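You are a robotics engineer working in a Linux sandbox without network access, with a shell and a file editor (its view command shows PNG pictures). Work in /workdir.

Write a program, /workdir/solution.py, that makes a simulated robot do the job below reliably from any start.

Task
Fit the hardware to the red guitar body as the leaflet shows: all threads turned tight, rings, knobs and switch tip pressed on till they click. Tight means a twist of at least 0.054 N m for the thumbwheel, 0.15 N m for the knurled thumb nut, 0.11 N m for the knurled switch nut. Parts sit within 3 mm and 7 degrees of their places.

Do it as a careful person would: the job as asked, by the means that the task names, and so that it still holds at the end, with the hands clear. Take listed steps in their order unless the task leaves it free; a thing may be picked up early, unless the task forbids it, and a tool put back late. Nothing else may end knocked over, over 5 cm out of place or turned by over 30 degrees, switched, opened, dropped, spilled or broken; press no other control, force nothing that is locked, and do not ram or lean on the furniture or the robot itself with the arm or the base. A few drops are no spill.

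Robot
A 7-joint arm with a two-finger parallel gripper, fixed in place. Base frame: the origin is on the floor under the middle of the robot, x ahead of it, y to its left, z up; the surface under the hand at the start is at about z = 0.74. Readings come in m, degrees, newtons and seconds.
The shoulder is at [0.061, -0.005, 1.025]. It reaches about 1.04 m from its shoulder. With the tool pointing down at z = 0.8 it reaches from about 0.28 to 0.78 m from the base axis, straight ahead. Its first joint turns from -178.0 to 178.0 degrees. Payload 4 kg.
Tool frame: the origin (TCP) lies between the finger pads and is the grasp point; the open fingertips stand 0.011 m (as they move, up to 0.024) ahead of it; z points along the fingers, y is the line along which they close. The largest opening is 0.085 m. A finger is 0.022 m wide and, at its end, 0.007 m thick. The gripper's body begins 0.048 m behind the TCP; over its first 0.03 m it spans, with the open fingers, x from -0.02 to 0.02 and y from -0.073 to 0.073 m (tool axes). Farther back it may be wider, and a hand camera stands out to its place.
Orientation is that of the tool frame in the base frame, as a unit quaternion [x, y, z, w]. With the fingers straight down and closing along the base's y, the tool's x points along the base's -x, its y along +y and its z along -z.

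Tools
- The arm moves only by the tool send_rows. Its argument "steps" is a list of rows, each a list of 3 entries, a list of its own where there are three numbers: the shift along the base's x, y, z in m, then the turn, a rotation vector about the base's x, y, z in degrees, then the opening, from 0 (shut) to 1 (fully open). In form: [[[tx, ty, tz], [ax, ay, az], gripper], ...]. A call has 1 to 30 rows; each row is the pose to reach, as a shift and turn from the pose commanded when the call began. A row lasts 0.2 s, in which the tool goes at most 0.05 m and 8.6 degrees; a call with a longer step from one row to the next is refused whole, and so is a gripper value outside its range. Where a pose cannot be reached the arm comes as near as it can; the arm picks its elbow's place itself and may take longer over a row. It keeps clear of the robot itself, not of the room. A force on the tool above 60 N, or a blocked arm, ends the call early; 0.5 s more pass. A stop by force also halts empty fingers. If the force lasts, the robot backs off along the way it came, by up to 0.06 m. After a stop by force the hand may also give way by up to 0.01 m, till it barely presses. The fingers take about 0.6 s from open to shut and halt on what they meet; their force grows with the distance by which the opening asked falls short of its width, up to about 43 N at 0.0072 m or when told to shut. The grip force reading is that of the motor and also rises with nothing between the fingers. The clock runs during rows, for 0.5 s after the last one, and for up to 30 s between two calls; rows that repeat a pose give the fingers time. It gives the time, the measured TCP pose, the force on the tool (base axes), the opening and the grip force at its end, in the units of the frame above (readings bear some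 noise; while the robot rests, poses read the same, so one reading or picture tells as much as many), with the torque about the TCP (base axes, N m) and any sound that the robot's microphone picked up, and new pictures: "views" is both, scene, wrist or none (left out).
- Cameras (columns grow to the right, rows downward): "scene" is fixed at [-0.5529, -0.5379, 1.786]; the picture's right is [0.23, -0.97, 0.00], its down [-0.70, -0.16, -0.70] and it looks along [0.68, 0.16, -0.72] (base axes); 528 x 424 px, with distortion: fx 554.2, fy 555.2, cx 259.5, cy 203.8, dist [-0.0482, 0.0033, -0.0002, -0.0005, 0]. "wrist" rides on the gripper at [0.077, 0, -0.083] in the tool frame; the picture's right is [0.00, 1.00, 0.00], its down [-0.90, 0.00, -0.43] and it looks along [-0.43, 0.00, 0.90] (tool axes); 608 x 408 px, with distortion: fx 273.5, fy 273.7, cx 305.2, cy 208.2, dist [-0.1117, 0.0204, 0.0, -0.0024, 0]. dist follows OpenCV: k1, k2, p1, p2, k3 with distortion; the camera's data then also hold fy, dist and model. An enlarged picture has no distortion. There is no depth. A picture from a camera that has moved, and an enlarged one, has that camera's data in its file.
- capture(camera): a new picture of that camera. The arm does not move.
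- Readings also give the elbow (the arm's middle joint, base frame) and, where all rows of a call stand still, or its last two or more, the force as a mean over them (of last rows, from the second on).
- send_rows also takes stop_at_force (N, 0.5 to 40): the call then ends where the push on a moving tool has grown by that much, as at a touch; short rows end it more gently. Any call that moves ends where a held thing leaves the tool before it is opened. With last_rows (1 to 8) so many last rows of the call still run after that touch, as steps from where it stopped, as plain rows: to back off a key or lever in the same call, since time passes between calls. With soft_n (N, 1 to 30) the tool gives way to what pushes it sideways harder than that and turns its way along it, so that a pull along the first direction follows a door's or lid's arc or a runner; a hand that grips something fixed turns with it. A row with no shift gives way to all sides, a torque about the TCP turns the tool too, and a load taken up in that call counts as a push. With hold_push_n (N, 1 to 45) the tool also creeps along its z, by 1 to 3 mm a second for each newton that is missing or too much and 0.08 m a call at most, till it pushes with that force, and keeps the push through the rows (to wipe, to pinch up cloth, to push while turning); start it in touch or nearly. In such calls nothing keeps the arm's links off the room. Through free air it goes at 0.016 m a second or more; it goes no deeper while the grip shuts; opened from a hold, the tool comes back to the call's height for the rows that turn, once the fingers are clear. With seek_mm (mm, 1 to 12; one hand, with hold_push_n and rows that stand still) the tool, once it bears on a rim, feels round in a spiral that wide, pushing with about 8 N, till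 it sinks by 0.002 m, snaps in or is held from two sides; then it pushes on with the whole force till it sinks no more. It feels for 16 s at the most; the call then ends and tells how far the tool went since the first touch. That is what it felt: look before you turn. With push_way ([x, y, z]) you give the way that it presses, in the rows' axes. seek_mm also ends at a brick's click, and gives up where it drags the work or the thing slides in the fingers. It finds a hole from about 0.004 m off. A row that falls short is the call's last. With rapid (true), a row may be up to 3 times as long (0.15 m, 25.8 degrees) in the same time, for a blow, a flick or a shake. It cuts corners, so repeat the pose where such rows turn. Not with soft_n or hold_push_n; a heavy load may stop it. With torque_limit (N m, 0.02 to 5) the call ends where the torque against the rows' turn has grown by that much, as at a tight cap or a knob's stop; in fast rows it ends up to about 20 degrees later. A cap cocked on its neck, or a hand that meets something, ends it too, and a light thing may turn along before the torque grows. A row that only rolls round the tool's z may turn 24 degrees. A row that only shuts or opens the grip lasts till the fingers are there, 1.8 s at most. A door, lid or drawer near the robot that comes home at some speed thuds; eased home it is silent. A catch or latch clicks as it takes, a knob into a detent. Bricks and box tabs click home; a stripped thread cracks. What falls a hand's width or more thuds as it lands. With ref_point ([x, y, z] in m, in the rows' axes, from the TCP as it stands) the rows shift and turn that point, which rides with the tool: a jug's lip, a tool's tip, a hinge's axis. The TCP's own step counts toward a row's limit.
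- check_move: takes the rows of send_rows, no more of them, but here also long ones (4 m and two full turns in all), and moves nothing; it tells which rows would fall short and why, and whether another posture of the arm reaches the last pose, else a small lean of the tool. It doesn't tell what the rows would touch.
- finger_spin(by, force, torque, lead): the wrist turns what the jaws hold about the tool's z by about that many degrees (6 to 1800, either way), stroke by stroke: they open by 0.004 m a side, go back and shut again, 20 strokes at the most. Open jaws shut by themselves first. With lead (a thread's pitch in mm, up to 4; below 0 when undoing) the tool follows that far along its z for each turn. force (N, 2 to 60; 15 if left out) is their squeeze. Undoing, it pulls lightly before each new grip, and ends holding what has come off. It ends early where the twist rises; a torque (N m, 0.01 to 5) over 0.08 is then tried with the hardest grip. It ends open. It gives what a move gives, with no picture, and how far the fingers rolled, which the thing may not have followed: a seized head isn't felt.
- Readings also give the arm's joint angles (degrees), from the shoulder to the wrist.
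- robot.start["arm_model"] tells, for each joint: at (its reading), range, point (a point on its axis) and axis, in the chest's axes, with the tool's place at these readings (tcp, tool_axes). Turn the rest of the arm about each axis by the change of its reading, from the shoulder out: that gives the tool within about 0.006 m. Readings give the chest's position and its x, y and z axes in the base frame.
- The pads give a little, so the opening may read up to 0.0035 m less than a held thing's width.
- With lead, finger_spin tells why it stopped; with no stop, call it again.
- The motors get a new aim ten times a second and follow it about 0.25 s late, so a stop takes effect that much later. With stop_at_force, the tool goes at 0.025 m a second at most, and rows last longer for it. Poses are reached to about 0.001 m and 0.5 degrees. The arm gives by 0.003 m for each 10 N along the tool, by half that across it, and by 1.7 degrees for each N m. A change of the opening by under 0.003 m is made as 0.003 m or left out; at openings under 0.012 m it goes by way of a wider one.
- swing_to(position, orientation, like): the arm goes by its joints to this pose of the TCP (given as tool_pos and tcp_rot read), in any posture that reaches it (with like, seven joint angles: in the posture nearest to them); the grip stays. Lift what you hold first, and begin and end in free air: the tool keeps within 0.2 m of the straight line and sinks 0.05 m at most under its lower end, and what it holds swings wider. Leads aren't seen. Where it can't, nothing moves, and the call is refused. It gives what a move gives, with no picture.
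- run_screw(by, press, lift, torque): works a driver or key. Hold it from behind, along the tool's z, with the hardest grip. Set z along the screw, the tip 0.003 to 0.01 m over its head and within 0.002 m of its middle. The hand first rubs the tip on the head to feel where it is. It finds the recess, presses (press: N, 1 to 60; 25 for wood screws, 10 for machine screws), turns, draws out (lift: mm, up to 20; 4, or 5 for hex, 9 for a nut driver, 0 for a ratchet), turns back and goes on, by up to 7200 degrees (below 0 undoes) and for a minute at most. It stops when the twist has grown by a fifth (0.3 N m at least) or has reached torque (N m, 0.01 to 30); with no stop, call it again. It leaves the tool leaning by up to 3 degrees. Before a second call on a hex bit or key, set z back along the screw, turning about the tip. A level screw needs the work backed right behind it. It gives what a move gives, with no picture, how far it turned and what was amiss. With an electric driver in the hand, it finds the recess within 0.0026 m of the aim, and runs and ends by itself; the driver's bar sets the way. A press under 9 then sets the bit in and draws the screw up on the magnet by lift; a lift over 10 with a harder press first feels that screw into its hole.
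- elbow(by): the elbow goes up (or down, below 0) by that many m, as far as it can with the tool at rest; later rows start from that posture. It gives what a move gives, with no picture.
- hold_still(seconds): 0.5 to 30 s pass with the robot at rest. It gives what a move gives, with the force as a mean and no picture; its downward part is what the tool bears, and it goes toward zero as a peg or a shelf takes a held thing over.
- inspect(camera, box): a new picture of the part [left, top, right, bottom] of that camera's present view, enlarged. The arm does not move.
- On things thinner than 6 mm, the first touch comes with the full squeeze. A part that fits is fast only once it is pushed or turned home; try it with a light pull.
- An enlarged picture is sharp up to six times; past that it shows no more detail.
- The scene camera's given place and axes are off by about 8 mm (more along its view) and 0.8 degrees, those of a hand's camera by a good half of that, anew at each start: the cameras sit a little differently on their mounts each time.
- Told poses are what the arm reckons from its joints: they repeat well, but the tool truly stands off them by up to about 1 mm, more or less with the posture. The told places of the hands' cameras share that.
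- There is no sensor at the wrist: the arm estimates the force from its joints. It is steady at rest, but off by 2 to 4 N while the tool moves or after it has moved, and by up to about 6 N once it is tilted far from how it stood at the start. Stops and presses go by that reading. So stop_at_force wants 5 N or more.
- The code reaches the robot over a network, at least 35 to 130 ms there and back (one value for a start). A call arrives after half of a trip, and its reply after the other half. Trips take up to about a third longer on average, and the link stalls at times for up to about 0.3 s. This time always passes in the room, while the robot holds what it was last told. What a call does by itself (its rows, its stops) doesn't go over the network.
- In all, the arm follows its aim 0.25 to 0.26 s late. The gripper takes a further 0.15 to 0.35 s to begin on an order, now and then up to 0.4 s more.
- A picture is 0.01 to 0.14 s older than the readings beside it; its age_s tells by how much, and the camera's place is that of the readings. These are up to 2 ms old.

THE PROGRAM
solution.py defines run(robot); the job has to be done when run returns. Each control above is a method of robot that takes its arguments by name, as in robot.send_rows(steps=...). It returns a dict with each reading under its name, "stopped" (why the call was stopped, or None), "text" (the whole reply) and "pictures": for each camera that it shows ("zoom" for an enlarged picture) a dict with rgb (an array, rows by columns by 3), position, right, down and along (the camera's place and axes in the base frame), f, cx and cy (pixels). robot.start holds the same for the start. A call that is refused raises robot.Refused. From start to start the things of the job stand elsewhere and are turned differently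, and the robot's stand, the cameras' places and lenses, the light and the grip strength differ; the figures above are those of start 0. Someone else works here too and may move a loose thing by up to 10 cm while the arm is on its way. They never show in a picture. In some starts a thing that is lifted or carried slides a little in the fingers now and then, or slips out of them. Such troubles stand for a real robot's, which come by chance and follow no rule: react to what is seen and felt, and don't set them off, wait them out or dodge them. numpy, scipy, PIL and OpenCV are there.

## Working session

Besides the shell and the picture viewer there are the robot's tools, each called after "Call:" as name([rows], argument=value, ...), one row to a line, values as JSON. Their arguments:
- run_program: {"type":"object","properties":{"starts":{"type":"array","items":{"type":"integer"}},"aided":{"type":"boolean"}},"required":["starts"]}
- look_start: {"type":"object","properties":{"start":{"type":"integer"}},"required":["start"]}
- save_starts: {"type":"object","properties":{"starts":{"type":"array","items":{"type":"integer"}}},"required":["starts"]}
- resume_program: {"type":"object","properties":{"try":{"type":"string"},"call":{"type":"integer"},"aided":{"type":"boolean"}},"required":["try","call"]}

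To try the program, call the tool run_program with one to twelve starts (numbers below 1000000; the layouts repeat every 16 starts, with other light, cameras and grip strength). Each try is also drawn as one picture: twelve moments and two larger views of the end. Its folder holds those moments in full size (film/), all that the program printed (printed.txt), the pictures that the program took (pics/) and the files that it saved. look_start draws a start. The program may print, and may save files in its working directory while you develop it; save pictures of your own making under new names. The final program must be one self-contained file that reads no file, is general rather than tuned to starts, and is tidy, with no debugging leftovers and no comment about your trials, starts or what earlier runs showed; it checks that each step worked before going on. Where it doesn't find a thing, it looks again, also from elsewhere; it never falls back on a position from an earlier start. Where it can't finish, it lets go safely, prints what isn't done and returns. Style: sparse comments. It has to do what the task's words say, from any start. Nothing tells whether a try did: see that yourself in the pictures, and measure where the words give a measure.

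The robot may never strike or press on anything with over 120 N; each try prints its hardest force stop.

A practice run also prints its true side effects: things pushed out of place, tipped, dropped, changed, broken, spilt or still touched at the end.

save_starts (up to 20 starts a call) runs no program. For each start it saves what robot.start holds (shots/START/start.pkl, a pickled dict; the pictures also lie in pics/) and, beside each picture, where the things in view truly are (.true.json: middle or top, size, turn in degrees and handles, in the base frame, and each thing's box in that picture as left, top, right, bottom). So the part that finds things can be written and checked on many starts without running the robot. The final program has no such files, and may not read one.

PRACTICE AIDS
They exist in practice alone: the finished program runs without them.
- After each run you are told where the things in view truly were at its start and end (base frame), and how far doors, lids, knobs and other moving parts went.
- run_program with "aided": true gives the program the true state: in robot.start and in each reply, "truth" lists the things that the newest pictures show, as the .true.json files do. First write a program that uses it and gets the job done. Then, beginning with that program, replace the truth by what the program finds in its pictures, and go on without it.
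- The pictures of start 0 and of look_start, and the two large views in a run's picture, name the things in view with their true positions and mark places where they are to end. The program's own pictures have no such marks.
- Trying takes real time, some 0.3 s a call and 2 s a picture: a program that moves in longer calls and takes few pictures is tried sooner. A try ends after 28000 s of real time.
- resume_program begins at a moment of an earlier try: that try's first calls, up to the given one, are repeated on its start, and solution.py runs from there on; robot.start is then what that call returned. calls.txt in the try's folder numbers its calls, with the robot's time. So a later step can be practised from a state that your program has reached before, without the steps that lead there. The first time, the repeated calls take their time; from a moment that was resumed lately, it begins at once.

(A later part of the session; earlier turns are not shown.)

```bash
cd /workdir && cat src/80_bench.py && cat dev/e10.py dev/e13.py dev/devtools.py mk.sh
```

```text
# ---------------------------------------------------------------- looking round and moving about

PATIENCE = 9000  # seconds


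class Bench:
    """Knows where things are, and moves the hand among them."""

    def __init__(self, robot):
        self.robot, self.hand = robot, Hand(robot)
        self.table, self.body, self.leaflet = None, None, (-0.3, 0.27)
        self.loose, self.fitted, self.held, self.placed = [], [], None, None
        self.grip, self.failed_grips, self.fumbles, self.last_seen = None, [], 0, None

    @property
    def load(self):
        return carried(self.held.pose, self.held.kind.corners) if self.held else np.zeros((0, 3))

    @property
    def known(self):
        return self.loose + self.fitted + ([self.held] if self.held else [])

    @property
    def missing(self):
        return [kind for kind in KINDS if sum(part.kind is kind for part in self.known) < kind.count]

    def relief(self, *without):
        loose = [part for part in self.loose if part not in without]
        return Relief(self.table, self.leaflet, self.body, self.fitted, loose)

    def floor_under(self, part):
        heights = self.relief(*self.loose).heights(carried(part.pose, part.kind.corners), 0)
        return float(np.percentile(heights, 60, method="lower"))

    def lost(self, part, why):
        """Forgets a part, to be looked for round where it was, and gives the setback to raise."""
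        self.last_seen = self.hand.pose[:3, 3] if part is self.held else part.middle
        self.loose = [other for other in self.loose if other is not part]
        self.held = None
        return Setback(f"the {part.kind.name} {why}")

    def mind_time(self):
        if self.hand.reply["clock"] > PATIENCE:
            raise Defeat("it takes too long")

    def spot_body(self):
        """The body's rough pose, seen from above where the scene camera shows it or else from other places."""
        hand, scene = self.hand, self.robot.start["pictures"]["scene"]
        spots = [carried(rough_body(View(scene, told_pose(scene)))[1], [-0.02, -0.03, 0])]
        for spot in spots + [carried(about(2, a), [0.48, 0, TABLE_Z + BODY_HEIGHT]) for a in (0, -45, -90, 45, 90)]:
            hand.swing(hand.aimed(spot, 0.42, hand.bearing(spot), 25.5))
            score, body = rough_body(hand.wrap(hand.zoom(np.zeros(2), np.full(2, np.inf))))
            if score > 0.25:
                return body
        raise Defeat("the guitar body is nowhere to be seen")

    def find_body(self):
        """Measures the body's pose and the hand camera's mount from all round."""
        hand, body = self.hand, self.spot_body()
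        views, poses = [], []
        for x, distance, yaw, lean in [(0, 0.26, 0, 10), (-0.09, 0.25, 80, 0), (0.09, 0.25, 80, 5),
                                       (-0.09, 0.25, -80, 5), (0.09, 0.25, -80, 0), (0, 0.21, 0, -5)]:
            hand.follow([hand.aimed(carried(body, [x, 0, 0]), distance, heading(body[:3, 1]) + yaw, lean)])
            view = hand.look(carried(body, padded(box([-0.065, 0.065], [-0.036, 0.036], [0]), 0.012 if views else 0.03)))
            score, pose = locate_body(view, body)
            if score > 0.45:
                if not views:
                    body = level(np.r_[pose[:2, 3], body[2, 3]], heading(pose[:3, 0]))
                views.append(view)
                poses.append(pose)
        if len(views) < 4:
            raise Setback("the body's cavities are not seen")
        mount, body, error = calibrate(views, poses)
        if error > MM:
            raise Setback("the views of the body disagree")
        hand.mount, self.body, self.table = mount, body, lifted(body, -BODY_HEIGHT)

    def move_body(self, body):
        """Takes a new pose for the body, and for all that it carries."""
        for part in self.fitted + [part for part in self.loose if part.on_body] + [self.placed] * bool(self.placed):
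            part.pose = body @ inverse(self.body) @ part.pose
        self.body = body

    def check_body(self):
        """Looks at the whole body, and follows it if it has slid."""
        fittings = np.array([np.r_[at, 0] * MM for at in FITTINGS])
        self.travel(self.viewpoint(carried(self.body, [-0.03, -0.02, 0]), 0.33, 0, 22))
        view = self.look(carried(self.body, padded(fittings, 0.03)))
        found = locate_body(view, self.body, heights=(0, 7))[1]
        guesses = self.body, level(np.r_[found[:2, 3], self.body[2, 3]], heading(found[:3, 0]))
        view.screens = []
        fits = [refine([view], BODY_FEATURES, guess, (1.5, 1.5, 0.01, 0.01, 0.01, 0.6)) for guess in guesses]
        score, body = max(((support([view], BODY_FEATURES, fit), fit) for fit in fits), key=lambda fit: fit[0])
        slid = np.linalg.norm(carried(body - self.body, fittings), axis=1).max()
        if slid > 0.0015 and score > max(0.45, support([view], BODY_FEATURES, self.body) + 0.1):
            self.move_body(body)

    def overlook(self, target, tiles, half):
        """Views of tiles of the table from a pose above them."""
        self.travel(target)
        return [self.look(carried(self.table, box([x - half[0], x + half[0]], [y - half[1], y + half[1]], [0])))
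                for x, y in tiles]

    def survey(self, kinds=KINDS + RESTS):
        """Finds the loose parts and their rests beside the body and in front of it."""
        self.hand.order = FULL_OPENING
        found, sides = [], []
        for x, y, lean in ((-0.345, 0.06, 25.5), (-0.015, -0.19, 12), (0.315, 0.06, 25.5)):
            above = self.hand.aimed(carried(self.table, [x, y, 0]), 0.42, heading(self.table[:3, 1]), lean)
            if y > 0:
                views = self.overlook(above, [(x, y + shift) for shift in (-0.18, 0, 0.18)], (0.15, 0.1))
                found += sightings(views, kinds, self.table @ frame([x, y, 0]), (0.13, 0.27))
                sides += views
            else:
                views = self.overlook(above, [(x - 0.12, -0.16), (x + 0.12, -0.16)], (0.14, 0.09))
                found += sightings(views, kinds, self.table @ frame([x, -0.16, 0]), (0.21, 0.045))
        self.leaflet = leaflet_sides(sides, self.table)
        self.loose = [part for part in self.loose if part.on_body or part.views or part.kind not in kinds]
        self.loose += sifted(found, self.known)

    def take_stock(self):
        """Surveys again, and looks on the body for what is then missing."""
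        kinds = [kind for kind in KINDS if kind not in self.missing]
        self.survey(kinds + RESTS)
        for kind, x in product(kinds, (-0.11, 0.07)):
            if kind in self.missing:
                self.scan(kind, x, 0, 0)

    def scan(self, kind, x, y, yaw):
        """Looks widely round a place for a part that lies flat, on the table or on the body."""
        above = self.viewpoint(carried(self.table, [x, y, 0]), 0.36, yaw, 22)
        views = self.overlook(above, [(x, y - 0.06), (x, y + 0.06)], (0.14, 0.08))
        found = []
        for surface in [self.table] + [lifted(self.table, BODY_HEIGHT)] * bool(abs(x + 0.02) < 0.33):
            found += [part for part in sightings(views, [kind], surface @ frame([x, y, 0]), (0.125, 0.125), 0.06)
                      if abs(self.floor_under(part) - surface[2, 3]) < 0.022]
        for part in sifted(found, self.known):
            self.hunt(kind, *carried(inverse(self.table), part.middle)[:2], yaw, 0.025)

    def hunt(self, kind, x, y, yaw, half=0.065):
        """Looks close to a place for a part in any attitude, from above and then from the sides."""
        relief, spot, found = self.relief(), carried(self.table, [x, y, 0]), []
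        spot[2] = relief.heights(spot, 0)
        self.travel(self.viewpoint(spot, 0.28, yaw, 25))
        ring = spot + np.c_[circle(2 * (half + kind.radius)), np.zeros(36)]
        hunt = Hunt(self.look(ring), kind, relief, self.known)
        for poses in islice(hunt.suspects(spot, half), 3):
            side_views = []
            for turn in (-60, 60):
                self.travel(self.viewpoint(poses[0][:3, 3], 0.21, turn, -5))
                side_views.append(self.view_of(poses[0], kind, 0.025))
            found.append(hunt.confirmed(poses, side_views))
            if found[-1].score > 0.75:
                break
        best = max(found, key=lambda part: part.score, default=None)
        if best and best.score > (0.58 if yaw else 0.66):
            self.loose.append(best)

    def search(self, kind):
        """Looks where a part was last seen, then ever farther from there, then all over again from other sides."""
        self.hand.order = FULL_OPENING
        wide = [(x, y) for y in (-0.09, 0.1) for x in (-0.36, -0.14, 0.08, 0.31)] + [(-0.36, 0.27), (0.31, 0.27)]
        close = [(x, y) for x in np.arange(-0.41, 0.4, 0.13) for y in np.arange(-0.14, 0.3, 0.13)
                 if y < LEAFLET_FOOT or not self.leaflet[0] < x < self.leaflet[1]]
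        looks = [(self.scan, at, 0.6) for at in wide] + [(self.hunt, at, 1.0) for at in close]
        if self.last_seen is not None:
            near = carried(inverse(self.table), self.last_seen)[:2]
            looks = [(self.scan, near, 0.0), (self.hunt, near, 0.0)] + looks
            looks.sort(key=lambda look: look[2] * np.linalg.norm(near - look[1]))
        rounds = sorted(product((0, 70, -70), enumerate(looks)), key=lambda r: r[1][0] * (5 if r[0] else 1))
        for yaw, (_, (look, at, _)) in rounds:
            self.mind_time()
            try:
                look(kind, *at, yaw)
            except Setback as setback:
                print(f"Passing over a place: {setback}.")
            if kind not in self.missing:
                return
        raise Defeat(f"a {kind.name} is nowhere to be seen")

    def headroom(self, relief, tool):
        """By how much a pose must rise for the hand and its load to be well clear."""
        hand = self.hand
        if self.held:
            need = max(relief.intrusion(tool, [hand.width], 6), relief.depth(carried(tool, self.load), 6)) + 0.01
        else:
            need = relief.intrusion(tool, np.linspace(*sorted((hand.order, hand.width)), 3), 6) + 0.022
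        return max(0.0, need)

    def route(self, goal):
        """The way to a pose, low over what is in the way and round the leaflet."""
        hand, relief, load = self.hand, self.relief(), self.load
        opening = max(hand.order, hand.width)

        def detour(T):
            x, y, _ = carried(relief.back, T[:3, 3])
            side = min(0, self.leaflet[0] - 0.13 - x) if x < 0 else max(0, self.leaflet[1] + 0.13 - x)
            aside = frame(self.table[:3, 0] * side * (y > 0.15)) @ T
            return [aside, frame(-self.table[:3, 1] * max(0, y - 0.04)) @ aside]

        def raised(poses):
            need = np.array([self.headroom(relief, T) for T in poses])
            s = np.cumsum([0] + [np.linalg.norm((a - b)[:2, 3]) + 0.003 for a, b in zip(poses, poses[1:])])
            z = np.array([T[2, 3] for T in poses])
            slack = (np.abs(s[:, None] - s) - 0.02).clip(0) + 1.0 * (need == 0)
            rise = ((z + need - slack).max(1) - z).clip(0)
            return [hand.within_reach(lifted(T, h)) for T, h in zip(poses, rise)]
        start = hand.pose
        out, back = detour(start), detour(goal)
        wanted = min([0.015] + [relief.gap(T, opening, load) - 0.002 for T in (start, goal)])
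        routes = []
        for way in ([], [out[1], back[1]], out + back[::-1]):
            poses = raised(hand.path([start] + way + [goal]))
            routes.append((min(wanted, *(relief.gap(T, opening, load) for T in poses)), poses))
            if routes[-1][0] >= wanted:
                break
        gap, poses = max(routes, key=lambda route: route[0])
        if gap < min(wanted, 0) - 0.003:
            raise Setback("there is no way round the leaflet")
        return poses + [goal, goal]

    def travel(self, goal):
        hand = self.hand
        for _ in range(2):
            if hand.flipped and not self.held:
                hand.unflip()
            hand.follow(self.route(goal))
            if self.held or not hand.flipped:
                return

    def look(self, points):
        view = self.hand.look(points)
        view.screens = [(part.kind.shape, part.pose) for part in self.fitted]
        return view

    def view_of(self, pose, kind, margin=0.008):
        return self.look(padded(carried(pose, kind.corners), margin))

    def viewpoint(self, target, distance, yaw, lean):
        """A free pose from which to see the target."""
        relief, hand = self.relief(), self.hand
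        for back, turn in product((0, 0.04, 0.09, 0.16), (0, -30, 30, -60, 60)):
            T = hand.aimed(target, distance + back, hand.bearing(target) + yaw + turn, lean)
            if relief.gap(T, hand.order) > 0.015 and relief.intrusion(T, [hand.order], 6) < -0.01 and hand.keeps_clear(T):
                return T
        raise Setback("there is no room to look from")
_rough=rough_body
def rough_body(v):
    r=_rough(v);print('rough',round(float(r[0]),2));return r
_loc=locate_body
def locate_body(*a,**k):
    r=_loc(*a,**k);print('loc',round(float(r[0]),2),end=' ');return r
_cal=calibrate
def calibrate(*a):
    r=_cal(*a);print('cal',round(r[2]*1e3,2));return r
def run(robot):
    R=Traced(robot);f=Fitter(R);R.bench=f;hand=f.hand
    try:
        if 'STATE' in globals(): restore(f,STATE)
        else:
            f.persist(f.find_body);f.persist(f.survey);print([(p.kind.name,round(float(p.score),2)) for p in f.loose],f.leaflet,'MISSING',[k.name for k in f.missing]);mark(f,'surveyed')
        for job in JOBS[len(f.fitted):globals().get('LIMIT')]:
            print('=====',job.name,job.at)
            f.persist(f.fit,job);mark(f,'done')
    except Exception: _tb.print_exc(file=_sys.stdout)
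    try:
        f.withdraw()
        for x in (-.11,.06):
            hand.order=.085;f.travel(hand.aimed(carried(f.body,[x,0,0]),.3,heading(f.body[:3,1]),15));hand.look(carried(f.body,box([x-.1,x+.1],[-.13,.13],[0])))
    except Exception: _tb.print_exc(file=_sys.stdout)
    dump()
    print(' '*3000);print('FITTED',len(f.fitted))
TRUTH=[[]]
_zoom=Hand.zoom
def _z(s,centre,half):
    size=np.array(s.lens["rgb"].shape[1::-1]);half=np.clip(half,size/12,size/2);centre=np.clip(centre,half,size-half)
    r=s.robot.inspect(camera="wrist",box=[int(c) for c in np.r_[centre-half,centre+half].round()])
    t=r.get('truth') or [];TRUTH[0]=t.get('things',t) if isinstance(t,dict) else t
    return r["pictures"]["zoom"]
Hand.zoom=_z
_keep=keep
def keep(tag,view,**k): _keep(tag,view,truth=[(t['name'],t['centre'],t['yaw'],t['tilt']) for t in TRUTH[0] if 'centre' in t and 'tilt' in t],**k)
def truth_near(f,kind,p):
    c=[t for t in TRUTH[0] if t['name'].endswith(kind.name) and 'centre' in t]
    if not c: return 'no truth'
    t=min(c,key=lambda t:np.linalg.norm(t['centre']-p))
    return f"true {carried(inverse(f.table),t['centre'])*1e3} tilt {t.get('tilt')} off {np.linalg.norm(t['centre']-p)*1e3:.0f}"
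_hunt=Fitter.hunt
def _h(s,kind,x,y,yaw,half=.065):
    LOG.append(dict(tag='hunt',call=CALLS[0],kind=kind.name,at=(x,y,yaw,half),state={k:v for k,v in state(s).items() if k in('body','table','leaflet','parts')}));n=len(s.loose)
    _hunt(s,kind,x,y,yaw,half)
    if len(s.loose)>n: p=s.loose[-1];print(f'  FOUND score {p.score:.2f} tilt {np.degrees(np.arccos(np.clip(p.pose[2,2],-1,1))):.0f}',truth_near(s,kind,p.middle))
Fitter.hunt=_h
def run(robot):
    global PATIENCE
    R=Traced(robot);f=Fitter(R);R.bench=f;hand=f.hand
    rnd=np.random.default_rng(int(abs(robot.start['tool_pos'][0]*1e6)+abs(robot.start['tool_pos'][1]*1e4)+globals().get('SEED',0)))
    now=lambda:hand.reply['clock']
    def acquire(job):
        for _ in range(10):
            if not f.held:
                part=f.choose(job);f.study(part);target=f.neighbour_to_move(part) or part
                target.hinders=target is not part
                f.grasp(target,f.approach(target));part.views=[]
            if f.grip.final and not f.held.hinders:
                f.travel(lifted(hand.pose,.02));f.check_hold();print('  HELD',truth_near(f,job.kind,carried(hand.pose,f.held.middle)));return
            f.failed_grips.append(f.grip.tool);f.set_aside()
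        raise Setback('cannot be taken upright')
    def drop(job):
        for _ in range(200):
            mode=rnd.integers(3)
            if mode==0: at=np.array(job.at)+rnd.normal(size=2)*18
            elif mode==1: o=along(BODY_OUTLINE,0,5)[0];at=o[rnd.integers(len(o)),:2]*1e3+rnd.normal(size=2)*8
            else: at=rnd.uniform((-330,-120),(300,100))
            if not(-130<at[1]<110): continue
            p=carried(f.body,np.r_[at,0]*MM);T=pointing(p,hand.bearing(p)+rnd.uniform(-100,100),rnd.uniform(-10,25));relief=f.relief()
            T[2,3]=TABLE_Z;T=lifted(T,f.headroom(relief,T)+rnd.uniform(0,.03))
            if hand.joints(T) and relief.gap(T,.085,f.load)>.02 and hand.keeps_clear(T): break
        f.travel(T);f.feel_hold();hand.open(min(hand.width+.004,.085));print('DROP',job.kind.name,at,f'from {(T[2,3]-TABLE_Z)*1e3:.0f}')
        f.lost(f.held,'dropped')
    try:
        f.persist(f.find_body);f.persist(f.survey);print('MISSING',[k.name for k in f.missing]);mark(f,'surveyed')
        names=globals().get('NAMES') or ['tailpiece']*3+['bridge']*3+['black pickup']*2+['pad','ring','pickguard','switch washer','thumbwheel','thumb nut','switch nut','switch tip','black knob','gold knob']
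        bad=set()
        for name in rnd.permutation(names*2):
            job=next(j for j in JOBS if j.name==name)
            if now()>globals().get('CAP',2400) or job.kind in bad: continue
            print('=====',job.name,job.at);PATIENCE=now()+500;t0=None
            try:
                f.persist(acquire,job);f.persist(lambda:(f.held or acquire(job),drop(job)));t0=now();PATIENCE=t0+700;f.failed_grips=[]
                f.recover();f.persist(acquire,job);print(f'RESULT ok {name} {now()-t0:.0f}s')
                f.held.hinders=True;PATIENCE=now()+500;f.persist(lambda:f.held and f.set_aside());f.failed_grips=[];mark(f,'done')
            except (Defeat,Setback) as e:
                print(f'RESULT FAIL {name} {now()-(t0 or now()):.0f}s',e);bad.add(job.kind);PATIENCE=now()+500;f.withdraw()
    except Exception: _tb.print_exc(file=_sys.stdout)
    dump();print(' '*3000);print('END')

import pickle, time as _time, traceback as _tb, sys as _sys
LOG=[];VERBOSE=[1];CALLS=[0];FITS=[]
np.set_printoptions(precision=1,suppress=True,linewidth=200)
def keep(tag, view, **k):
    LOG.append(dict(tag=tag,call=CALLS[0],pic=dict(jpg=cv2.imencode('.jpg',np.ascontiguousarray(view.rgb),[cv2.IMWRITE_JPEG_QUALITY,92])[1].tobytes(),f=view.f,cx=view.centre[0],cy=view.centre[1],dist=view.k),camera=view.camera,tool=view.tool,opening=view.opening,**k))
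def dump(**k):
    pickle.dump(dict(log=LOG,**k),open('log.pkl','wb'))
KNOWN={'clock','tool_pos','tcp_rot','wrist_force','torque','grip_width','grip_force','joint angles','elbow','chest position','chest axes','stopped','text','pictures','truth','arm_model','stops so far'}
class Traced:
    def __init__(s,r):
        s.r=r;s.start=r.start;s.Refused=r.Refused;s.bench=None
        if 'STATE' in globals():
            s.start=dict(r.start);s.start['arm_model']=STATE['arm_model'];CALLS[0]=STATE['call']
            s.start['pictures']=dict(wrist=dict(STATE['lens'],rgb=np.zeros((408,608,3),np.uint8)))
            if 'tool_pos' not in s.start: s.start.update(STATE['reply'])
    def __getattr__(s,n):
        f=getattr(s.r,n)
        def g(**k):
            r=f(**k);CALLS[0]+=1
            x={a:v for a,v in r.items() if a not in KNOWN and not a.startswith(('joints allow','stopped in','mean f')) and n!='elbow'}
            if n=='check_move':
                if 'every row' not in r['text']: print('   check',r['text'][:110])
            elif n not in('inspect','elbow') and (VERBOSE[0]>1 or VERBOSE[0] and (r.get('stopped') or x or n not in('send_rows','swing_to') or len(k)>1 and n=='send_rows' and 'torque_limit' not in k and k.get('stop_at_force')!=15)):
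                b=s.bench.body if s.bench and s.bench.body is not None else np.eye(4)
                print(f"   #{CALLS[0]} {n[:4]} {' '.join(f'{a[:6]}={v}' for a,v in k.items() if a not in('steps','push_way','position','like','orientation'))} p{carried(inverse(b),r['tool_pos'])*1e3} F{np.array(r['wrist_force'])} w{r['grip_width']*1e3:.1f} j={r['joint angles'][5]:.0f},{r['joint angles'][6]:.0f}",(r['stopped'] or '').replace('stopped in ','').replace('the force on the tool changed by as much as was asked','touch').split(';')[0][:70],x or '')
            return r
        return g
def rel(b,P):
    Q=inverse(b)@P;return f"{Q[:3,3]*1e3} rot{np.degrees(rotvec(Q))}"
def state(f):
    return dict(call=CALLS[0],arm_model=f.robot.start['arm_model'],lens={k:v for k,v in f.hand.lens.items() if k!='rgb'},reply={k:v for k,v in f.hand.reply.items() if k not in('pictures','truth')},body=f.body,table=f.table,mount=f.hand.mount,leaflet=f.leaflet,order=f.hand.order,offsets=f.hand.offsets,
      parts={g:[(p.kind.name,p.pose,getattr(p,'colour',None),getattr(p,'score',1)) for p in L if p] for g,L in(('loose',f.loose),('fitted',f.fitted),('held',[f.held]))})
def restore(f,S):
    K={k.name:k for k in KINDS+RESTS}
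    f.body,f.hand.mount,f.leaflet,f.hand.order,f.hand.offsets=S['body'],S['mount'],S['leaflet'],S['order'],S['offsets']
    f.table=S.get('table',lifted(f.body,-BODY_HEIGHT))
    def mk(n,P,c,s):
        p=Part(K[n],P,[]);p.colour,p.score=c,s;return p
    f.loose,f.fitted,held=([mk(*a) for a in S['parts'][g]] for g in('loose','fitted','held'));f.held=held[0] if held else None
def mark(f,name):
    pickle.dump(state(f),open(f'state_{CALLS[0]}.pkl','wb'));print(f'== {name} at call {CALLS[0]} t={f.hand.reply["clock"]:.0f}')
_look=Hand.look
def _l(s,p):
    v=_look(s,p);keep('look',v,by=_sys._getframe(3).f_code.co_name);return v
Hand.look=_l
_support=support
def support(views,shape,pose):
    r=_support(views,shape,pose);FITS.append((r,pose));del FITS[:-4];return r
def _wrap(name,show,before=lambda s,a:None):
    g=getattr(Fitter,name)
    def h(s,*a,**k):
        b=before(s,a)
        try: r=g(s,*a,**k)
        except Setback:
            print(f' [{CALLS[0]}] {name} FAILED sup',[round(float(x),2) for x,_ in FITS[-2:]]);raise
        print(f' [{CALLS[0]}] {name}',show(s,a,r,b));return r
    setattr(Fitter,name,h)
_wrap('watch',lambda s,a,r,b:f"{rel(s.table,a[0].pose)} sup {FITS[-1][0]:.2f}")
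_wrap('approach',lambda s,a,r,b:f"{a[0].kind.name} final={r.final} risk={r.risk:.1f} cost={r.cost:.1f} tilt={tilt_of(r.tool):.0f} width={r.width*1e3:.0f} open={r.opening*1e3:.0f} held={r.held[:3,3]*1e3}")
_wrap('grasp',lambda s,a,r,b:f"w={s.hand.width*1e3:.1f} g={s.hand.reply['grip_force']:.0f}")
_wrap('set_aside',lambda s,a,r,b:rel(s.body,s.loose[-1].pose))
_wrap('check_body',lambda s,a,r,b:f'{rel(b,s.body)} seen {[(round(float(x),2),rel(b,P)) for x,P in FITS[-3:] if x==max(y for y,_ in FITS[-3:])][:1]}',lambda s,a:s.body)
PATIENCE=4200
_unflip=Hand.unflip
def _u(s):
    print(' UNFLIP',s.reply['joint angles']);_unflip(s);print(' ->',s.reply['joint angles'])
Hand.unflip=_u
for _n in('scan','hunt'): _wrap(_n,lambda s,a,r,b:f"{np.array(a[1:4])*[1e3,1e3,1]} found {[(p.kind.name,rel(s.table,p.pose),round(float(p.score),2)) for p in s.loose[b:]]}",lambda s,a:len(s.loose))
_wrap('sight_body',lambda s,a,r,b:f"{((inverse(b)@r)[:2,3]*1e3)} sup {FITS[-2][0]:.2f} {FITS[-1][0]:.2f}",lambda s,a:s.body)
_wrap('check_hold',lambda s,a,r,b:f"shift {(s.held.pose-b)[:3,3]*1e3} rot {np.degrees(rotvec(s.held.pose@inverse(b)))} sup {[round(float(x),2) for x,_ in FITS[-3:]]} w={s.hand.width*1e3:.1f}",lambda s,a:s.held.pose.copy())
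_wrap('insert',lambda s,a,r,b:'foot '+rel(r,s.hand.pose@s.held.pose))
_wrap('hindrance',lambda s,a,r,b:r and r.kind.name)
_wrap('take_stock',lambda s,a,r,b:[k.name for k in s.missing])
_wrap('tamp',lambda s,a,r,b:r)
_wrap('tighten',lambda s,a,r,b:f'{r} calls {CALLS[0]-b}',lambda s,a:CALLS[0])
_wrap('sits',lambda s,a,r,b:f"{r} {rel(s.placed.pose,FITS[-1][1])} sup {FITS[-1][0]:.2f}")
_conf=Hunt.confirmed
def _c(s,poses,sv):
    p=_conf(s,poses,sv);print(f'   suspect n={len(poses)} top={s.merit([s.view],poses[0]):.2f} score={p.score:.2f} at {carried(s.relief.back,p.middle)*1e3} z.up={p.pose[2,2]:.2f}');return p
Hunt.confirmed=_c
#!/bin/bash
cd /workdir; cat src/*.py "$@" > solution.py; python3 -c "import ast;ast.parse(open('solution.py').read())"
```

```bash
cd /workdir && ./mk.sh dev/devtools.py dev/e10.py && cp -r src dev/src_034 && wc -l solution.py
```

```text
2275 solution.py
```

Call:
run_program(starts=[34,35,36,37,38,39,40,41,42,43,45,47])

```text
start 34: the program ran to its end; ended at 1876 s after 864 calls; force stops 0; side effects: none; picture: runs/034_start34/film.png
truly, at the start (base frame, m): pickup pad middle [0.077, -0.535, 0.744], turned 135.0 degrees; silver pickup middle [0.355, -0.71, 0.751], turned -147.0 degrees; pickup pad middle [0.489, -0.066, 0.744], turned -130.0 degrees; black pickup middle [0.539, -0.014, 0.751], turned 35.0 degrees; guitar bridge middle [0.698, -0.162, 0.747], turned -121.0 degrees; tailpiece middle [0.817, -0.29, 0.747], turned 110.0 degrees; switch washer middle [0.175, -0.588, 0.749], turned -135.0 degrees; pickguard middle [0.286, -0.637, 0.749], turned -135.0 degrees; pickup ring middle [0.233, -0.557, 0.743], turned -49.0 degrees; pickup ring middle [0.588, -0.151, 0.743], turned 35.0 degrees;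 thumbwheel middle [0.614, -0.078, 0.748], turned -130.0 degrees; knurled thumb nut middle [0.638, 0.032, 0.745], turned -76.0 degrees; thumbwheel middle [0.643, -0.035, 0.751], turned -135.0 degrees; knurled thumb nut middle [0.583, 0.023, 0.745], turned -24.0 degrees; gold knob middle [0.217, -0.719, 0.747], turned 60.0 degrees; gold knob middle [0.747, -0.249, 0.747], turned -177.0 degrees
truly, at the end (base frame, m): silver pickup middle [0.36, -0.381, 0.785], turned -135.0 degrees; black pickup middle [0.424, -0.317, 0.785], turned 45.0 degrees; guitar bridge middle [0.454, -0.286, 0.801], turned -135.0 degrees; tailpiece middle [0.484, -0.255, 0.795], turned -134.0 degrees; switch washer middle [0.366, -0.506, 0.787], turned -98.0 degrees; pickguard middle [0.305, -0.332, 0.794], turned -135.0 degrees; pickup ring middle [0.423, -0.317, 0.79], turned 45.0 degrees; pickup ring middle [0.36, -0.381, 0.79], turned 45.0 degrees; thumbwheel middle [0.428, -0.26, 0.792], turned -98.0 degrees; knurled thumb nut middle [0.514, -0.284, 0.801], turned -128.0 degrees; thumbwheel middle [0.48, -0.312, 0.792], turned 167.0 degrees; knurled thumb nut middle [0.456, -0.226, 0.801], turned -69.0 degrees; gold knob middle [0.37, -0.21, 0.795], turned 112.0 degrees; gold knob middle [0.351, -0.259, 0.795], turned 165.0 degrees; black knob middle [0.406, -0.174, 0.795], turned -47.0 degrees; black knob middle [0.457, -0.164, 0.795], turned 124.0 degrees
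                                                                                                                                                                                                                                                                                                                                                                                                                                                                                                                                                                                                                                                                                                                                                                                                                                                                                                                                                                                                                                                                                                                                                                                                                                                                                                                                                                                                                                                                                                                                                                                                                                                                                                                                                                                                                                                                                                                                                                                                                                                                                                                                                                                                                                                                                                                                                                                                                                                                                                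                                                                                         
FITTED 20

start 35: the program ran to its end; ended at 1923 s after 898 calls; force stops 0; side effects: none; picture: runs/034_start35/film.png
truly, at the start (base frame, m): pickup pad middle [0.038, -0.496, 0.744], turned -142.0 degrees; silver pickup middle [0.002, -0.571, 0.751], turned -138.0 degrees; pickup pad middle [0.432, -0.126, 0.744], turned -120.0 degrees; black pickup middle [0.502, -0.199, 0.751], turned -116.0 degrees; guitar bridge middle [0.531, -0.009, 0.747], turned 55.0 degrees; tailpiece middle [0.695, -0.263, 0.747], turned -163.0 degrees; switch washer middle [0.104, -0.658, 0.749], turned -135.0 degrees; pickguard middle [0.208, -0.692, 0.749], turned -130.0 degrees; pickup ring middle [0.145, -0.577, 0.743], turned -141.0 degrees; pickup ring middle [0.699, -0.393, 0.743], turned 37.0 degrees; thumbwheel middle [0.537, -0.141, 0.751], turned -135.0 degrees; knurled thumb nut middle [0.628, -0.213, 0.745], turned -71.0 degrees; thumbwheel middle [0.572, -0.105, 0.751], turned -135.0 degrees; knurled thumb nut middle [0.507, -0.093, 0.745], turned -141.0 degrees; gold knob middle [0.262, -0.805, 0.747], turned -119.0 degrees; gold knob middle [0.644, -0.153, 0.747], turned -148.0 degrees
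truly, at the end (base frame, m): pickup pad middle [0.288, -0.452, 0.77], turned -135.0 degrees; silver pickup middle [0.29, -0.452, 0.785], turned -135.0 degrees; black pickup middle [0.353, -0.388, 0.785], turned -135.0 degrees; guitar bridge middle [0.385, -0.356, 0.801], turned 45.0 degrees; tailpiece middle [0.415, -0.325, 0.795], turned -135.0 degrees; switch washer middle [0.295, -0.576, 0.787], turned -116.0 degrees; pickguard middle [0.234, -0.403, 0.794], turned -135.0 degrees; pickup ring middle [0.353, -0.388, 0.79], turned -135.0 degrees; pickup ring middle [0.29, -0.452, 0.79], turned 45.0 degrees; thumbwheel middle [0.41, -0.383, 0.792], turned 157.0 degrees; knurled thumb nut middle [0.386, -0.296, 0.801], turned -109.0 degrees; thumbwheel middle [0.358, -0.33, 0.792], turned 121.0 degrees; knurled thumb nut middle [0.444, -0.354, 0.801], turned -174.0 degrees; gold knob middle [0.281, -0.33, 0.795], turned -97.0 degrees; gold knob middle [0.3, -0.281, 0.795], turned -179.0 degrees; black knob middle [0.386, -0.235, 0.795], turned -86.0 degrees
                                                                                                                                                                                                                                                                                                                                                                                                                                                                                                                                                                                                                                                                                                                                                                                                                                                                                                                                                                                                                                                                                                                                                                                                                                                                                                                                                                         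                                                                                                                                                                                                                                                                                                                                                                                                                                                                                                                                                                                                                                                                                                                                                                                                                                                                                                                                                                                                                                                                                                                                                                                                                
FITTED 20

start 36: the program ran to its end; ended at 1798 s after 804 calls; force stops 0; side effects: none; picture: runs/034_start36/film.png
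truly, at the start (base frame, m): pickup pad middle [0.422, -0.417, 0.744], turned 178.0 degrees; silver pickup middle [0.748, -0.551, 0.751], turned -81.0 degrees; pickup pad middle [0.348, 0.105, 0.744], turned 29.0 degrees; black pickup middle [0.409, 0.243, 0.751], turned 111.0 degrees; guitar bridge middle [0.787, 0.209, 0.747], turned 66.0 degrees; tailpiece middle [0.636, 0.202, 0.747], turned 66.0 degrees; switch washer middle [0.556, -0.511, 0.746], turned -94.0 degrees; pickguard middle [0.653, -0.446, 0.749], turned -88.0 degrees; pickup ring middle [0.507, -0.535, 0.745], turned 60.0 degrees; pickup ring middle [0.445, 0.127, 0.743], turned 145.0 degrees; thumbwheel middle [0.493, 0.184, 0.744], turned -95.0 degrees; knurled thumb nut middle [0.559, 0.108, 0.745], turned 10.0 degrees; thumbwheel middle [0.509, 0.227, 0.744], turned -81.0 degrees; knurled thumb nut middle [0.66, 0.275, 0.745], turned -115.0 degrees; gold knob middle [0.382, -0.501, 0.747], turned 127.0 degrees; gold knob middle [0.626, 0.117, 0.747], turned 166.0 degrees
truly, at the end (base frame, m): silver pickup middle [0.523, -0.215, 0.785], turned 90.0 degrees; black pickup middle [0.523, -0.125, 0.785], turned 90.0 degrees; guitar bridge middle [0.523, -0.081, 0.801], turned 90.0 degrees; tailpiece middle [0.523, -0.037, 0.795], turned 90.0 degrees; switch washer middle [0.615, -0.3, 0.787], turned -69.0 degrees; pickguard middle [0.45, -0.219, 0.794], turned -90.0 degrees; pickup ring middle [0.523, -0.125, 0.79], turned 90.0 degrees; pickup ring middle [0.523, -0.216, 0.79], turned 90.0 degrees; thumbwheel middle [0.487, -0.081, 0.792], turned -120.0 degrees; knurled thumb nut middle [0.483, -0.037, 0.801], turned -13.0 degrees; thumbwheel middle [0.561, -0.081, 0.792], turned -105.0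 degrees; knurled thumb nut middle [0.565, -0.037, 0.801], turned -161.0 degrees; gold knob middle [0.431, -0.135, 0.795], turned 162.0 degrees; gold knob middle [0.41, -0.087, 0.795], turned 143.0 degrees; black knob middle [0.44, 0.007, 0.795], turned 146.0 degrees; black knob middle [0.411, -0.036, 0.795], turned -103.0 degrees
                                                                                                                                                                                                                                                                                                                                                                                                                                                                                                                                                                                                                                                                                                                                                                                                                                                                                                                                                                                                                                                                                                                                                                                                                                                                                                                                                                                                                                                                                                                                                                                                                                                                                                                                                                                                                                                                                                                                                                                                                                                                                                                                                   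                                                                                                                                                                                                                                                                                                                                                                                                                                      
FITTED 20

start 37: the program ran to its end; ended at 1814 s after 807 calls; force stops 0; side effects: none; picture: runs/034_start37/film.png
truly, at the start (base frame, m): pickup pad middle [0.022, -0.655, 0.744], turned 1.0 degrees; silver pickup middle [0.076, -0.575, 0.751], turned -174.0 degrees; pickup pad middle [0.704, -0.121, 0.744], turned -108.0 degrees; black pickup middle [0.534, -0.015, 0.751], turned 0.0 degrees; guitar bridge middle [0.6, -0.273, 0.747], turned -141.0 degrees; tailpiece middle [0.709, -0.224, 0.747], turned -51.0 degrees; switch washer middle [0.139, -0.623, 0.749], turned -135.0 degrees; pickguard middle [0.251, -0.673, 0.749], turned -135.0 degrees; pickup ring middle [0.182, -0.573, 0.743], turned -135.0 degrees; pickup ring middle [0.529, -0.185, 0.743], turned -136.0 degrees; thumbwheel middle [0.58, -0.121, 0.744], turned -132.0 degrees; knurled thumb nut middle [0.489, -0.083, 0.745], turned 79.0 degrees; thumbwheel middle [0.634, -0.096, 0.745], turned -145.0 degrees; knurled thumb nut middle [0.652, -0.165, 0.745], turned 141.0 degrees; gold knob middle [0.312, -0.761, 0.747], turned 154.0 degrees; gold knob middle [0.756, -0.318, 0.747], turned 102.0 degrees
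truly, at the end (base frame, m): silver pickup middle [0.324, -0.417, 0.785], turned -135.0 degrees; pickup pad middle [0.323, -0.417, 0.77], turned -134.0 degrees; black pickup middle [0.387, -0.353, 0.785], turned 45.0 degrees; guitar bridge middle [0.417, -0.321, 0.801], turned -135.0 degrees; tailpiece middle [0.449, -0.289, 0.795], turned -135.0 degrees; switch washer middle [0.33, -0.542, 0.787], turned -109.0 degrees; pickguard middle [0.268, -0.368, 0.794], turned -135.0 degrees; pickup ring middle [0.387, -0.353, 0.79], turned -134.0 degrees; pickup ring middle [0.324, -0.417, 0.79], turned 45.0 degrees; thumbwheel middle [0.444, -0.348, 0.792], turned -105.0 degrees; knurled thumb nut middle [0.478, -0.319, 0.801], turned 27.0 degrees; thumbwheel middle [0.392, -0.295, 0.792], turned -155.0 degrees; knurled thumb nut middle [0.42, -0.261, 0.801], turned 106.0 degrees; gold knob middle [0.315, -0.295, 0.795], turned 176.0 degrees; gold knob middle [0.333, -0.246, 0.795], turned 79.0 degrees; black knob middle [0.42, -0.2, 0.795], turned 111.0 degrees
                                                                                                                                                                                                                                                                                                                                                                                                                                                                                                                                                                                                                                                                                                                                                                                                                                                                                                                                                                                                                                                                                                                                                                                                                                                                                                                                                                          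                                                                                                                                                                                                                                                                                                                                                                                                                                                                                                                                                                                                                                                                                                                                                                                                                                                                                                                                                                                                                                                                                                                                                                                                               
FITTED 20

start 38: the program ran to its end; ended at 2999 s after 1439 calls; force stops 0; side effects: none; picture: runs/034_start38/film.png
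truly, at the start (base frame, m): pickup pad middle [0.657, 0.362, 0.744], turned 32.0 degrees; silver pickup middle [0.42, 0.09, 0.751], turned -30.0 degrees; pickup pad middle [0.073, 0.79, 0.744], turned -44.0 degrees; black pickup middle [-0.071, 0.615, 0.751], turned -144.0 degrees; guitar bridge middle [0.182, 0.788, 0.747], turned 9.0 degrees; tailpiece middle [0.283, 0.84, 0.747], turned -178.0 degrees; switch washer middle [0.552, 0.21, 0.749], turned -45.0 degrees; pickguard middle [0.602, 0.322, 0.749], turned -45.0 degrees; pickup ring middle [0.48, 0.236, 0.743], turned -56.0 degrees; pickup ring middle [-0.007, 0.689, 0.744], turned 1.0 degrees; thumbwheel middle [0.035, 0.643, 0.751], turned -45.0 degrees; knurled thumb nut middle [0.004, 0.464, 0.745], turned 118.0 degrees; thumbwheel middle [0.008, 0.691, 0.748], turned -54.0 degrees; knurled thumb nut middle [0.17, 0.665, 0.745], turned -130.0 degrees; gold knob middle [0.584, 0.264, 0.748], turned -58.0 degrees; gold knob middle [0.027, 0.58, 0.747], turned -10.0 degrees
truly, at the end (base frame, m): silver pickup middle [0.347, 0.394, 0.785], turned -45.0 degrees; pickup pad middle [0.347, 0.393, 0.77], turned -45.0 degrees; black pickup middle [0.283, 0.458, 0.785], turned 135.0 degrees; guitar bridge middle [0.251, 0.489, 0.801], turned -45.0 degrees; tailpiece middle [0.22, 0.52, 0.795], turned 135.0 degrees; switch washer middle [0.471, 0.4, 0.787], turned 4.0 degrees; pickguard middle [0.297, 0.34, 0.794], turned -45.0 degrees; pickup ring middle [0.283, 0.458, 0.79], turned -45.0 degrees; pickup ring middle [0.347, 0.395, 0.791], turned 136.0 degrees; thumbwheel middle [0.278, 0.515, 0.792], turned -135.0 degrees; knurled thumb nut middle [0.249, 0.549, 0.801], turned 79.0 degrees; thumbwheel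 middle [0.225, 0.463, 0.792], turned -43.0 degrees; knurled thumb nut middle [0.191, 0.491, 0.801], turned -168.0 degrees; gold knob middle [0.225, 0.386, 0.795], turned -17.0 degrees; gold knob middle [0.176, 0.405, 0.795], turned -27.0 degrees; black knob middle [0.13, 0.492, 0.795], turned 49.0 degrees
                                                                                                                                                                                                                                                                                                                                                                                                                                                                                                                                                                                                                                                                                                                                                                                                                                                                                                                                                                                                                                                                                                                                                                                                                                                                                                                                                                                                                                                                                                                                                                                                                                                                                                                                                                                                                                                                                                                                                                                                                                                                                                                                                                            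                                                                                                                                                                                                                                                                                                                                                                                                             
FITTED 20

start 39: the program ran to its end; ended at 1764 s after 796 calls; force stops 0; side effects: none; picture: runs/034_start39/film.png
truly, at the start (base frame, m): pickup pad middle [0.058, -0.561, 0.744], turned -130.0 degrees; silver pickup middle [0.05, -0.663, 0.751], turned -144.0 degrees; pickup pad middle [0.544, -0.095, 0.744], turned -110.0 degrees; black pickup middle [0.477, -0.157, 0.751], turned 66.0 degrees; guitar bridge middle [0.657, -0.344, 0.747], turned -102.0 degrees; tailpiece middle [0.714, -0.463, 0.747], turned -68.0 degrees; switch washer middle [0.104, -0.729, 0.749], turned -135.0 degrees; pickguard middle [0.216, -0.779, 0.749], turned -135.0 degrees; pickup ring middle [0.181, -0.688, 0.743], turned -137.0 degrees; pickup ring middle [0.513, -0.277, 0.743], turned -135.0 degrees; thumbwheel middle [0.549, -0.221, 0.744], turned -133.0 degrees; knurled thumb nut middle [0.399, -0.193, 0.745], turned -64.0 degrees; thumbwheel middle [0.572, -0.176, 0.751], turned -135.0 degrees; knurled thumb nut middle [0.481, -0.297, 0.745], turned -146.0 degrees; gold knob middle [0.341, -0.847, 0.747], turned -13.0 degrees; gold knob middle [0.765, -0.304, 0.747], turned 9.0 degrees
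truly, at the end (base frame, m): silver pickup middle [0.289, -0.523, 0.785], turned -135.0 degrees; black pickup middle [0.353, -0.459, 0.785], turned 45.0 degrees; guitar bridge middle [0.384, -0.429, 0.801], turned -135.0 degrees; tailpiece middle [0.415, -0.396, 0.795], turned 45.0 degrees; switch washer middle [0.295, -0.647, 0.787], turned -126.0 degrees; pickguard middle [0.234, -0.474, 0.794], turned -135.0 degrees; pickup ring middle [0.353, -0.459, 0.79], turned -135.0 degrees; pickup ring middle [0.289, -0.523, 0.79], turned -135.0 degrees; thumbwheel middle [0.41, -0.454, 0.792], turned -147.0 degrees; knurled thumb nut middle [0.444, -0.426, 0.801], turned -80.0 degrees; thumbwheel middle [0.358, -0.402, 0.792], turned -117.0 degrees; knurled thumb nut middle [0.386, -0.368, 0.801], turned 103.0 degrees; gold knob middle [0.281, -0.402, 0.796], turned -127.0 degrees; gold knob middle [0.3, -0.352, 0.795], turned -24.0 degrees; black knob middle [0.336, -0.316, 0.795], turned -64.0 degrees; black knob middle [0.387, -0.307, 0.795], turned -154.0 degrees
                                                                                                                                                                                                                                                                                                                                                                                                                                                                                                                                                                                                                                                                                                                                                                                                                                                                                                                                                                                                                                                                                                                                                                                                                                                                                                                                                                    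                                                                                                                                                                                                                                                                                                                                                                                                                                                                                                                                                                                                                                                                                                                                                                                                                                                                                                                                                                                                                                                                                                                                                                                                                     
FITTED 20

start 40: the program ran to its end; ended at 1936 s after 847 calls; force stops 0; side effects: none; picture: runs/034_start40/film.png
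truly, at the start (base frame, m): pickup pad middle [0.006, -0.52, 0.744], turned -135.0 degrees; silver pickup middle [-0.034, -0.6, 0.751], turned -16.0 degrees; pickup pad middle [0.38, -0.167, 0.744], turned -159.0 degrees; black pickup middle [0.439, -0.076, 0.751], turned -94.0 degrees; guitar bridge middle [0.681, -0.402, 0.747], turned -51.0 degrees; tailpiece middle [0.643, -0.289, 0.747], turned 146.0 degrees; switch washer middle [0.069, -0.694, 0.749], turned -135.0 degrees; pickguard middle [0.18, -0.743, 0.749], turned -135.0 degrees; pickup ring middle [0.079, -0.602, 0.743], turned 145.0 degrees; pickup ring middle [0.488, -0.273, 0.743], turned 41.0 degrees; thumbwheel middle [0.501, -0.176, 0.751], turned -135.0 degrees; knurled thumb nut middle [0.577, -0.342, 0.745], turned -90.0 degrees; thumbwheel middle [0.56, -0.169, 0.745], turned -125.0 degrees; knurled thumb nut middle [0.235, -0.233, 0.745], turned 77.0 degrees; gold knob middle [0.157, -0.668, 0.747], turned 139.0 degrees; gold knob middle [0.617, -0.184, 0.747], turned 174.0 degrees
truly, at the end (base frame, m): silver pickup middle [0.254, -0.488, 0.785], turned 45.0 degrees; black pickup middle [0.317, -0.424, 0.785], turned -135.0 degrees; guitar bridge middle [0.348, -0.392, 0.801], turned -135.0 degrees; tailpiece middle [0.38, -0.361, 0.795], turned 44.0 degrees; switch washer middle [0.259, -0.612, 0.787], turned -118.0 degrees; pickguard middle [0.199, -0.438, 0.794], turned -135.0 degrees; pickup ring middle [0.318, -0.424, 0.79], turned -135.0 degrees; pickup ring middle [0.254, -0.487, 0.79], turned -135.0 degrees; thumbwheel middle [0.375, -0.419, 0.792], turned 164.0 degrees; knurled thumb nut middle [0.409, -0.391, 0.801], turned -129.0 degrees; thumbwheel middle [0.323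, -0.366, 0.792], turned -142.0 degrees; knurled thumb nut middle [0.351, -0.333, 0.801], turned 70.0 degrees; gold knob middle [0.265, -0.317, 0.795], turned 166.0 degrees; gold knob middle [0.245, -0.366, 0.795], turned 133.0 degrees; black knob middle [0.301, -0.281, 0.795], turned 100.0 degrees; black knob middle [0.352, -0.271, 0.795], turned 111.0 degrees
                                                                                                                                                                                                                                                                                                                                                                                                                                                                                                                                                                                                                                                                                                                                                                                                                                                                                                                                                                                                                                                                                                                                                                                                                                                                                                                                                                                                                                                                                                                                                                                                                                                                                                                                                                                                                                                                                                                                                                                                                                                                                                                    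                                                                                                                                                                                                                                                                                                                                                                                                                                                                     
FITTED 20

start 41: the program ran to its end; ended at 1755 s after 768 calls; force stops 0; side effects: none; picture: runs/034_start41/film.png
truly, at the start (base frame, m): pickup pad middle [0.08, -0.46, 0.744], turned -138.0 degrees; silver pickup middle [0.005, -0.504, 0.751], turned 101.0 degrees; pickup pad middle [0.448, -0.064, 0.744], turned -134.0 degrees; black pickup middle [0.529, -0.042, 0.751], turned -55.0 degrees; guitar bridge middle [0.723, -0.249, 0.747], turned -46.0 degrees; tailpiece middle [0.759, -0.349, 0.747], turned -122.0 degrees; switch washer middle [0.139, -0.623, 0.749], turned -135.0 degrees; pickguard middle [0.259, -0.675, 0.749], turned -141.0 degrees; pickup ring middle [0.169, -0.567, 0.743], turned 41.0 degrees; pickup ring middle [0.558, -0.17, 0.743], turned 72.0 degrees; thumbwheel middle [0.586, -0.117, 0.744], turned -127.0 degrees; knurled thumb nut middle [0.58, 0.015, 0.745], turned -99.0 degrees; thumbwheel middle [0.607, -0.07, 0.751], turned -135.0 degrees; knurled thumb nut middle [0.438, -0.116, 0.745], turned -48.0 degrees; gold knob middle [0.025, -0.591, 0.747], turned 152.0 degrees; gold knob middle [0.629, -0.241, 0.747], turned 114.0 degrees
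truly, at the end (base frame, m): silver pickup middle [0.325, -0.415, 0.785], turned -135.0 degrees; black pickup middle [0.389, -0.352, 0.785], turned -135.0 degrees; guitar bridge middle [0.419, -0.32, 0.801], turned -136.0 degrees; tailpiece middle [0.451, -0.288, 0.795], turned -135.0 degrees; switch washer middle [0.33, -0.54, 0.787], turned -38.0 degrees; pickguard middle [0.269, -0.365, 0.794], turned -135.0 degrees; pickup ring middle [0.325, -0.415, 0.79], turned 45.0 degrees; pickup ring middle [0.388, -0.351, 0.79], turned 45.0 degrees; thumbwheel middle [0.393, -0.294, 0.792], turned -130.0 degrees; knurled thumb nut middle [0.48, -0.318, 0.801], turned -165.0 degrees; thumbwheel middle [0.446, -0.346, 0.792], turned -169.0 degrees; knurled thumb nut middle [0.422, -0.26, 0.801], turned -123.0 degrees; gold knob middle [0.316, -0.293, 0.795], turned -161.0 degrees; gold knob middle [0.335, -0.244, 0.795], turned 95.0 degrees; black knob middle [0.371, -0.208, 0.795], turned -180.0 degrees; black knob middle [0.422, -0.198, 0.795], turned -86.0 degrees
                                                                                                                                                                                                                                                                                                                                                                                                                                                                                                                                                                                                                                                                                                                                                                                                                                                                                                                                                                                                                                                                                                                                                                                                                                                                                                                                                                      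                                                                                                                                                                                                                                                                                                                                                                                                                                                                                                                                                                                                                                                                                                                                                                                                                                                                                                                                                                                                                                                                                                                                                                                                                   
FITTED 20

start 42: the program ran to its end; ended at 1851 s after 837 calls; force stops 0; side effects: none; picture: runs/034_start42/film.png
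truly, at the start (base frame, m): pickup pad middle [0.117, -0.692, 0.744], turned -42.0 degrees; silver pickup middle [0.034, -0.605, 0.751], turned 48.0 degrees; pickup pad middle [0.545, -0.177, 0.744], turned -152.0 degrees; black pickup middle [0.575, -0.091, 0.751], turned 70.0 degrees; guitar bridge middle [0.758, -0.147, 0.747], turned -122.0 degrees; tailpiece middle [0.802, -0.423, 0.747], turned -173.0 degrees; switch washer middle [0.21, -0.694, 0.749], turned -135.0 degrees; pickguard middle [0.322, -0.743, 0.749], turned -135.0 degrees; pickup ring middle [0.173, -0.619, 0.743], turned 59.0 degrees; pickup ring middle [0.61, -0.257, 0.743], turned -133.0 degrees; thumbwheel middle [0.643, -0.176, 0.751], turned -135.0 degrees; knurled thumb nut middle [0.763, -0.298, 0.745], turned 173.0 degrees; thumbwheel middle [0.695, -0.156, 0.744], turned -144.0 degrees; knurled thumb nut middle [0.489, -0.121, 0.745], turned -83.0 degrees; gold knob middle [0.209, -0.409, 0.747], turned -18.0 degrees; gold knob middle [0.716, -0.274, 0.747], turned -9.0 degrees
truly, at the end (base frame, m): silver pickup middle [0.395, -0.488, 0.785], turned 45.0 degrees; black pickup middle [0.459, -0.425, 0.785], turned 45.0 degrees; guitar bridge middle [0.49, -0.394, 0.801], turned -135.0 degrees; tailpiece middle [0.52, -0.362, 0.795], turned -136.0 degrees; switch washer middle [0.4, -0.612, 0.787], turned -125.0 degrees; pickguard middle [0.34, -0.439, 0.794], turned -135.0 degrees; pickup ring middle [0.459, -0.424, 0.79], turned 45.0 degrees; pickup ring middle [0.395, -0.488, 0.79], turned 44.0 degrees; thumbwheel middle [0.516, -0.42, 0.792], turned -169.0 degrees; knurled thumb nut middle [0.492, -0.333, 0.801], turned 151.0 degrees; thumbwheel middle [0.464, -0.367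, 0.792], turned -158.0 degrees; knurled thumb nut middle [0.55, -0.391, 0.801], turned -119.0 degrees; gold knob middle [0.387, -0.366, 0.795], turned -9.0 degrees; gold knob middle [0.406, -0.318, 0.795], turned -30.0 degrees; black knob middle [0.493, -0.272, 0.795], turned 48.0 degrees; black knob middle [0.442, -0.282, 0.795], turned -125.0 degrees
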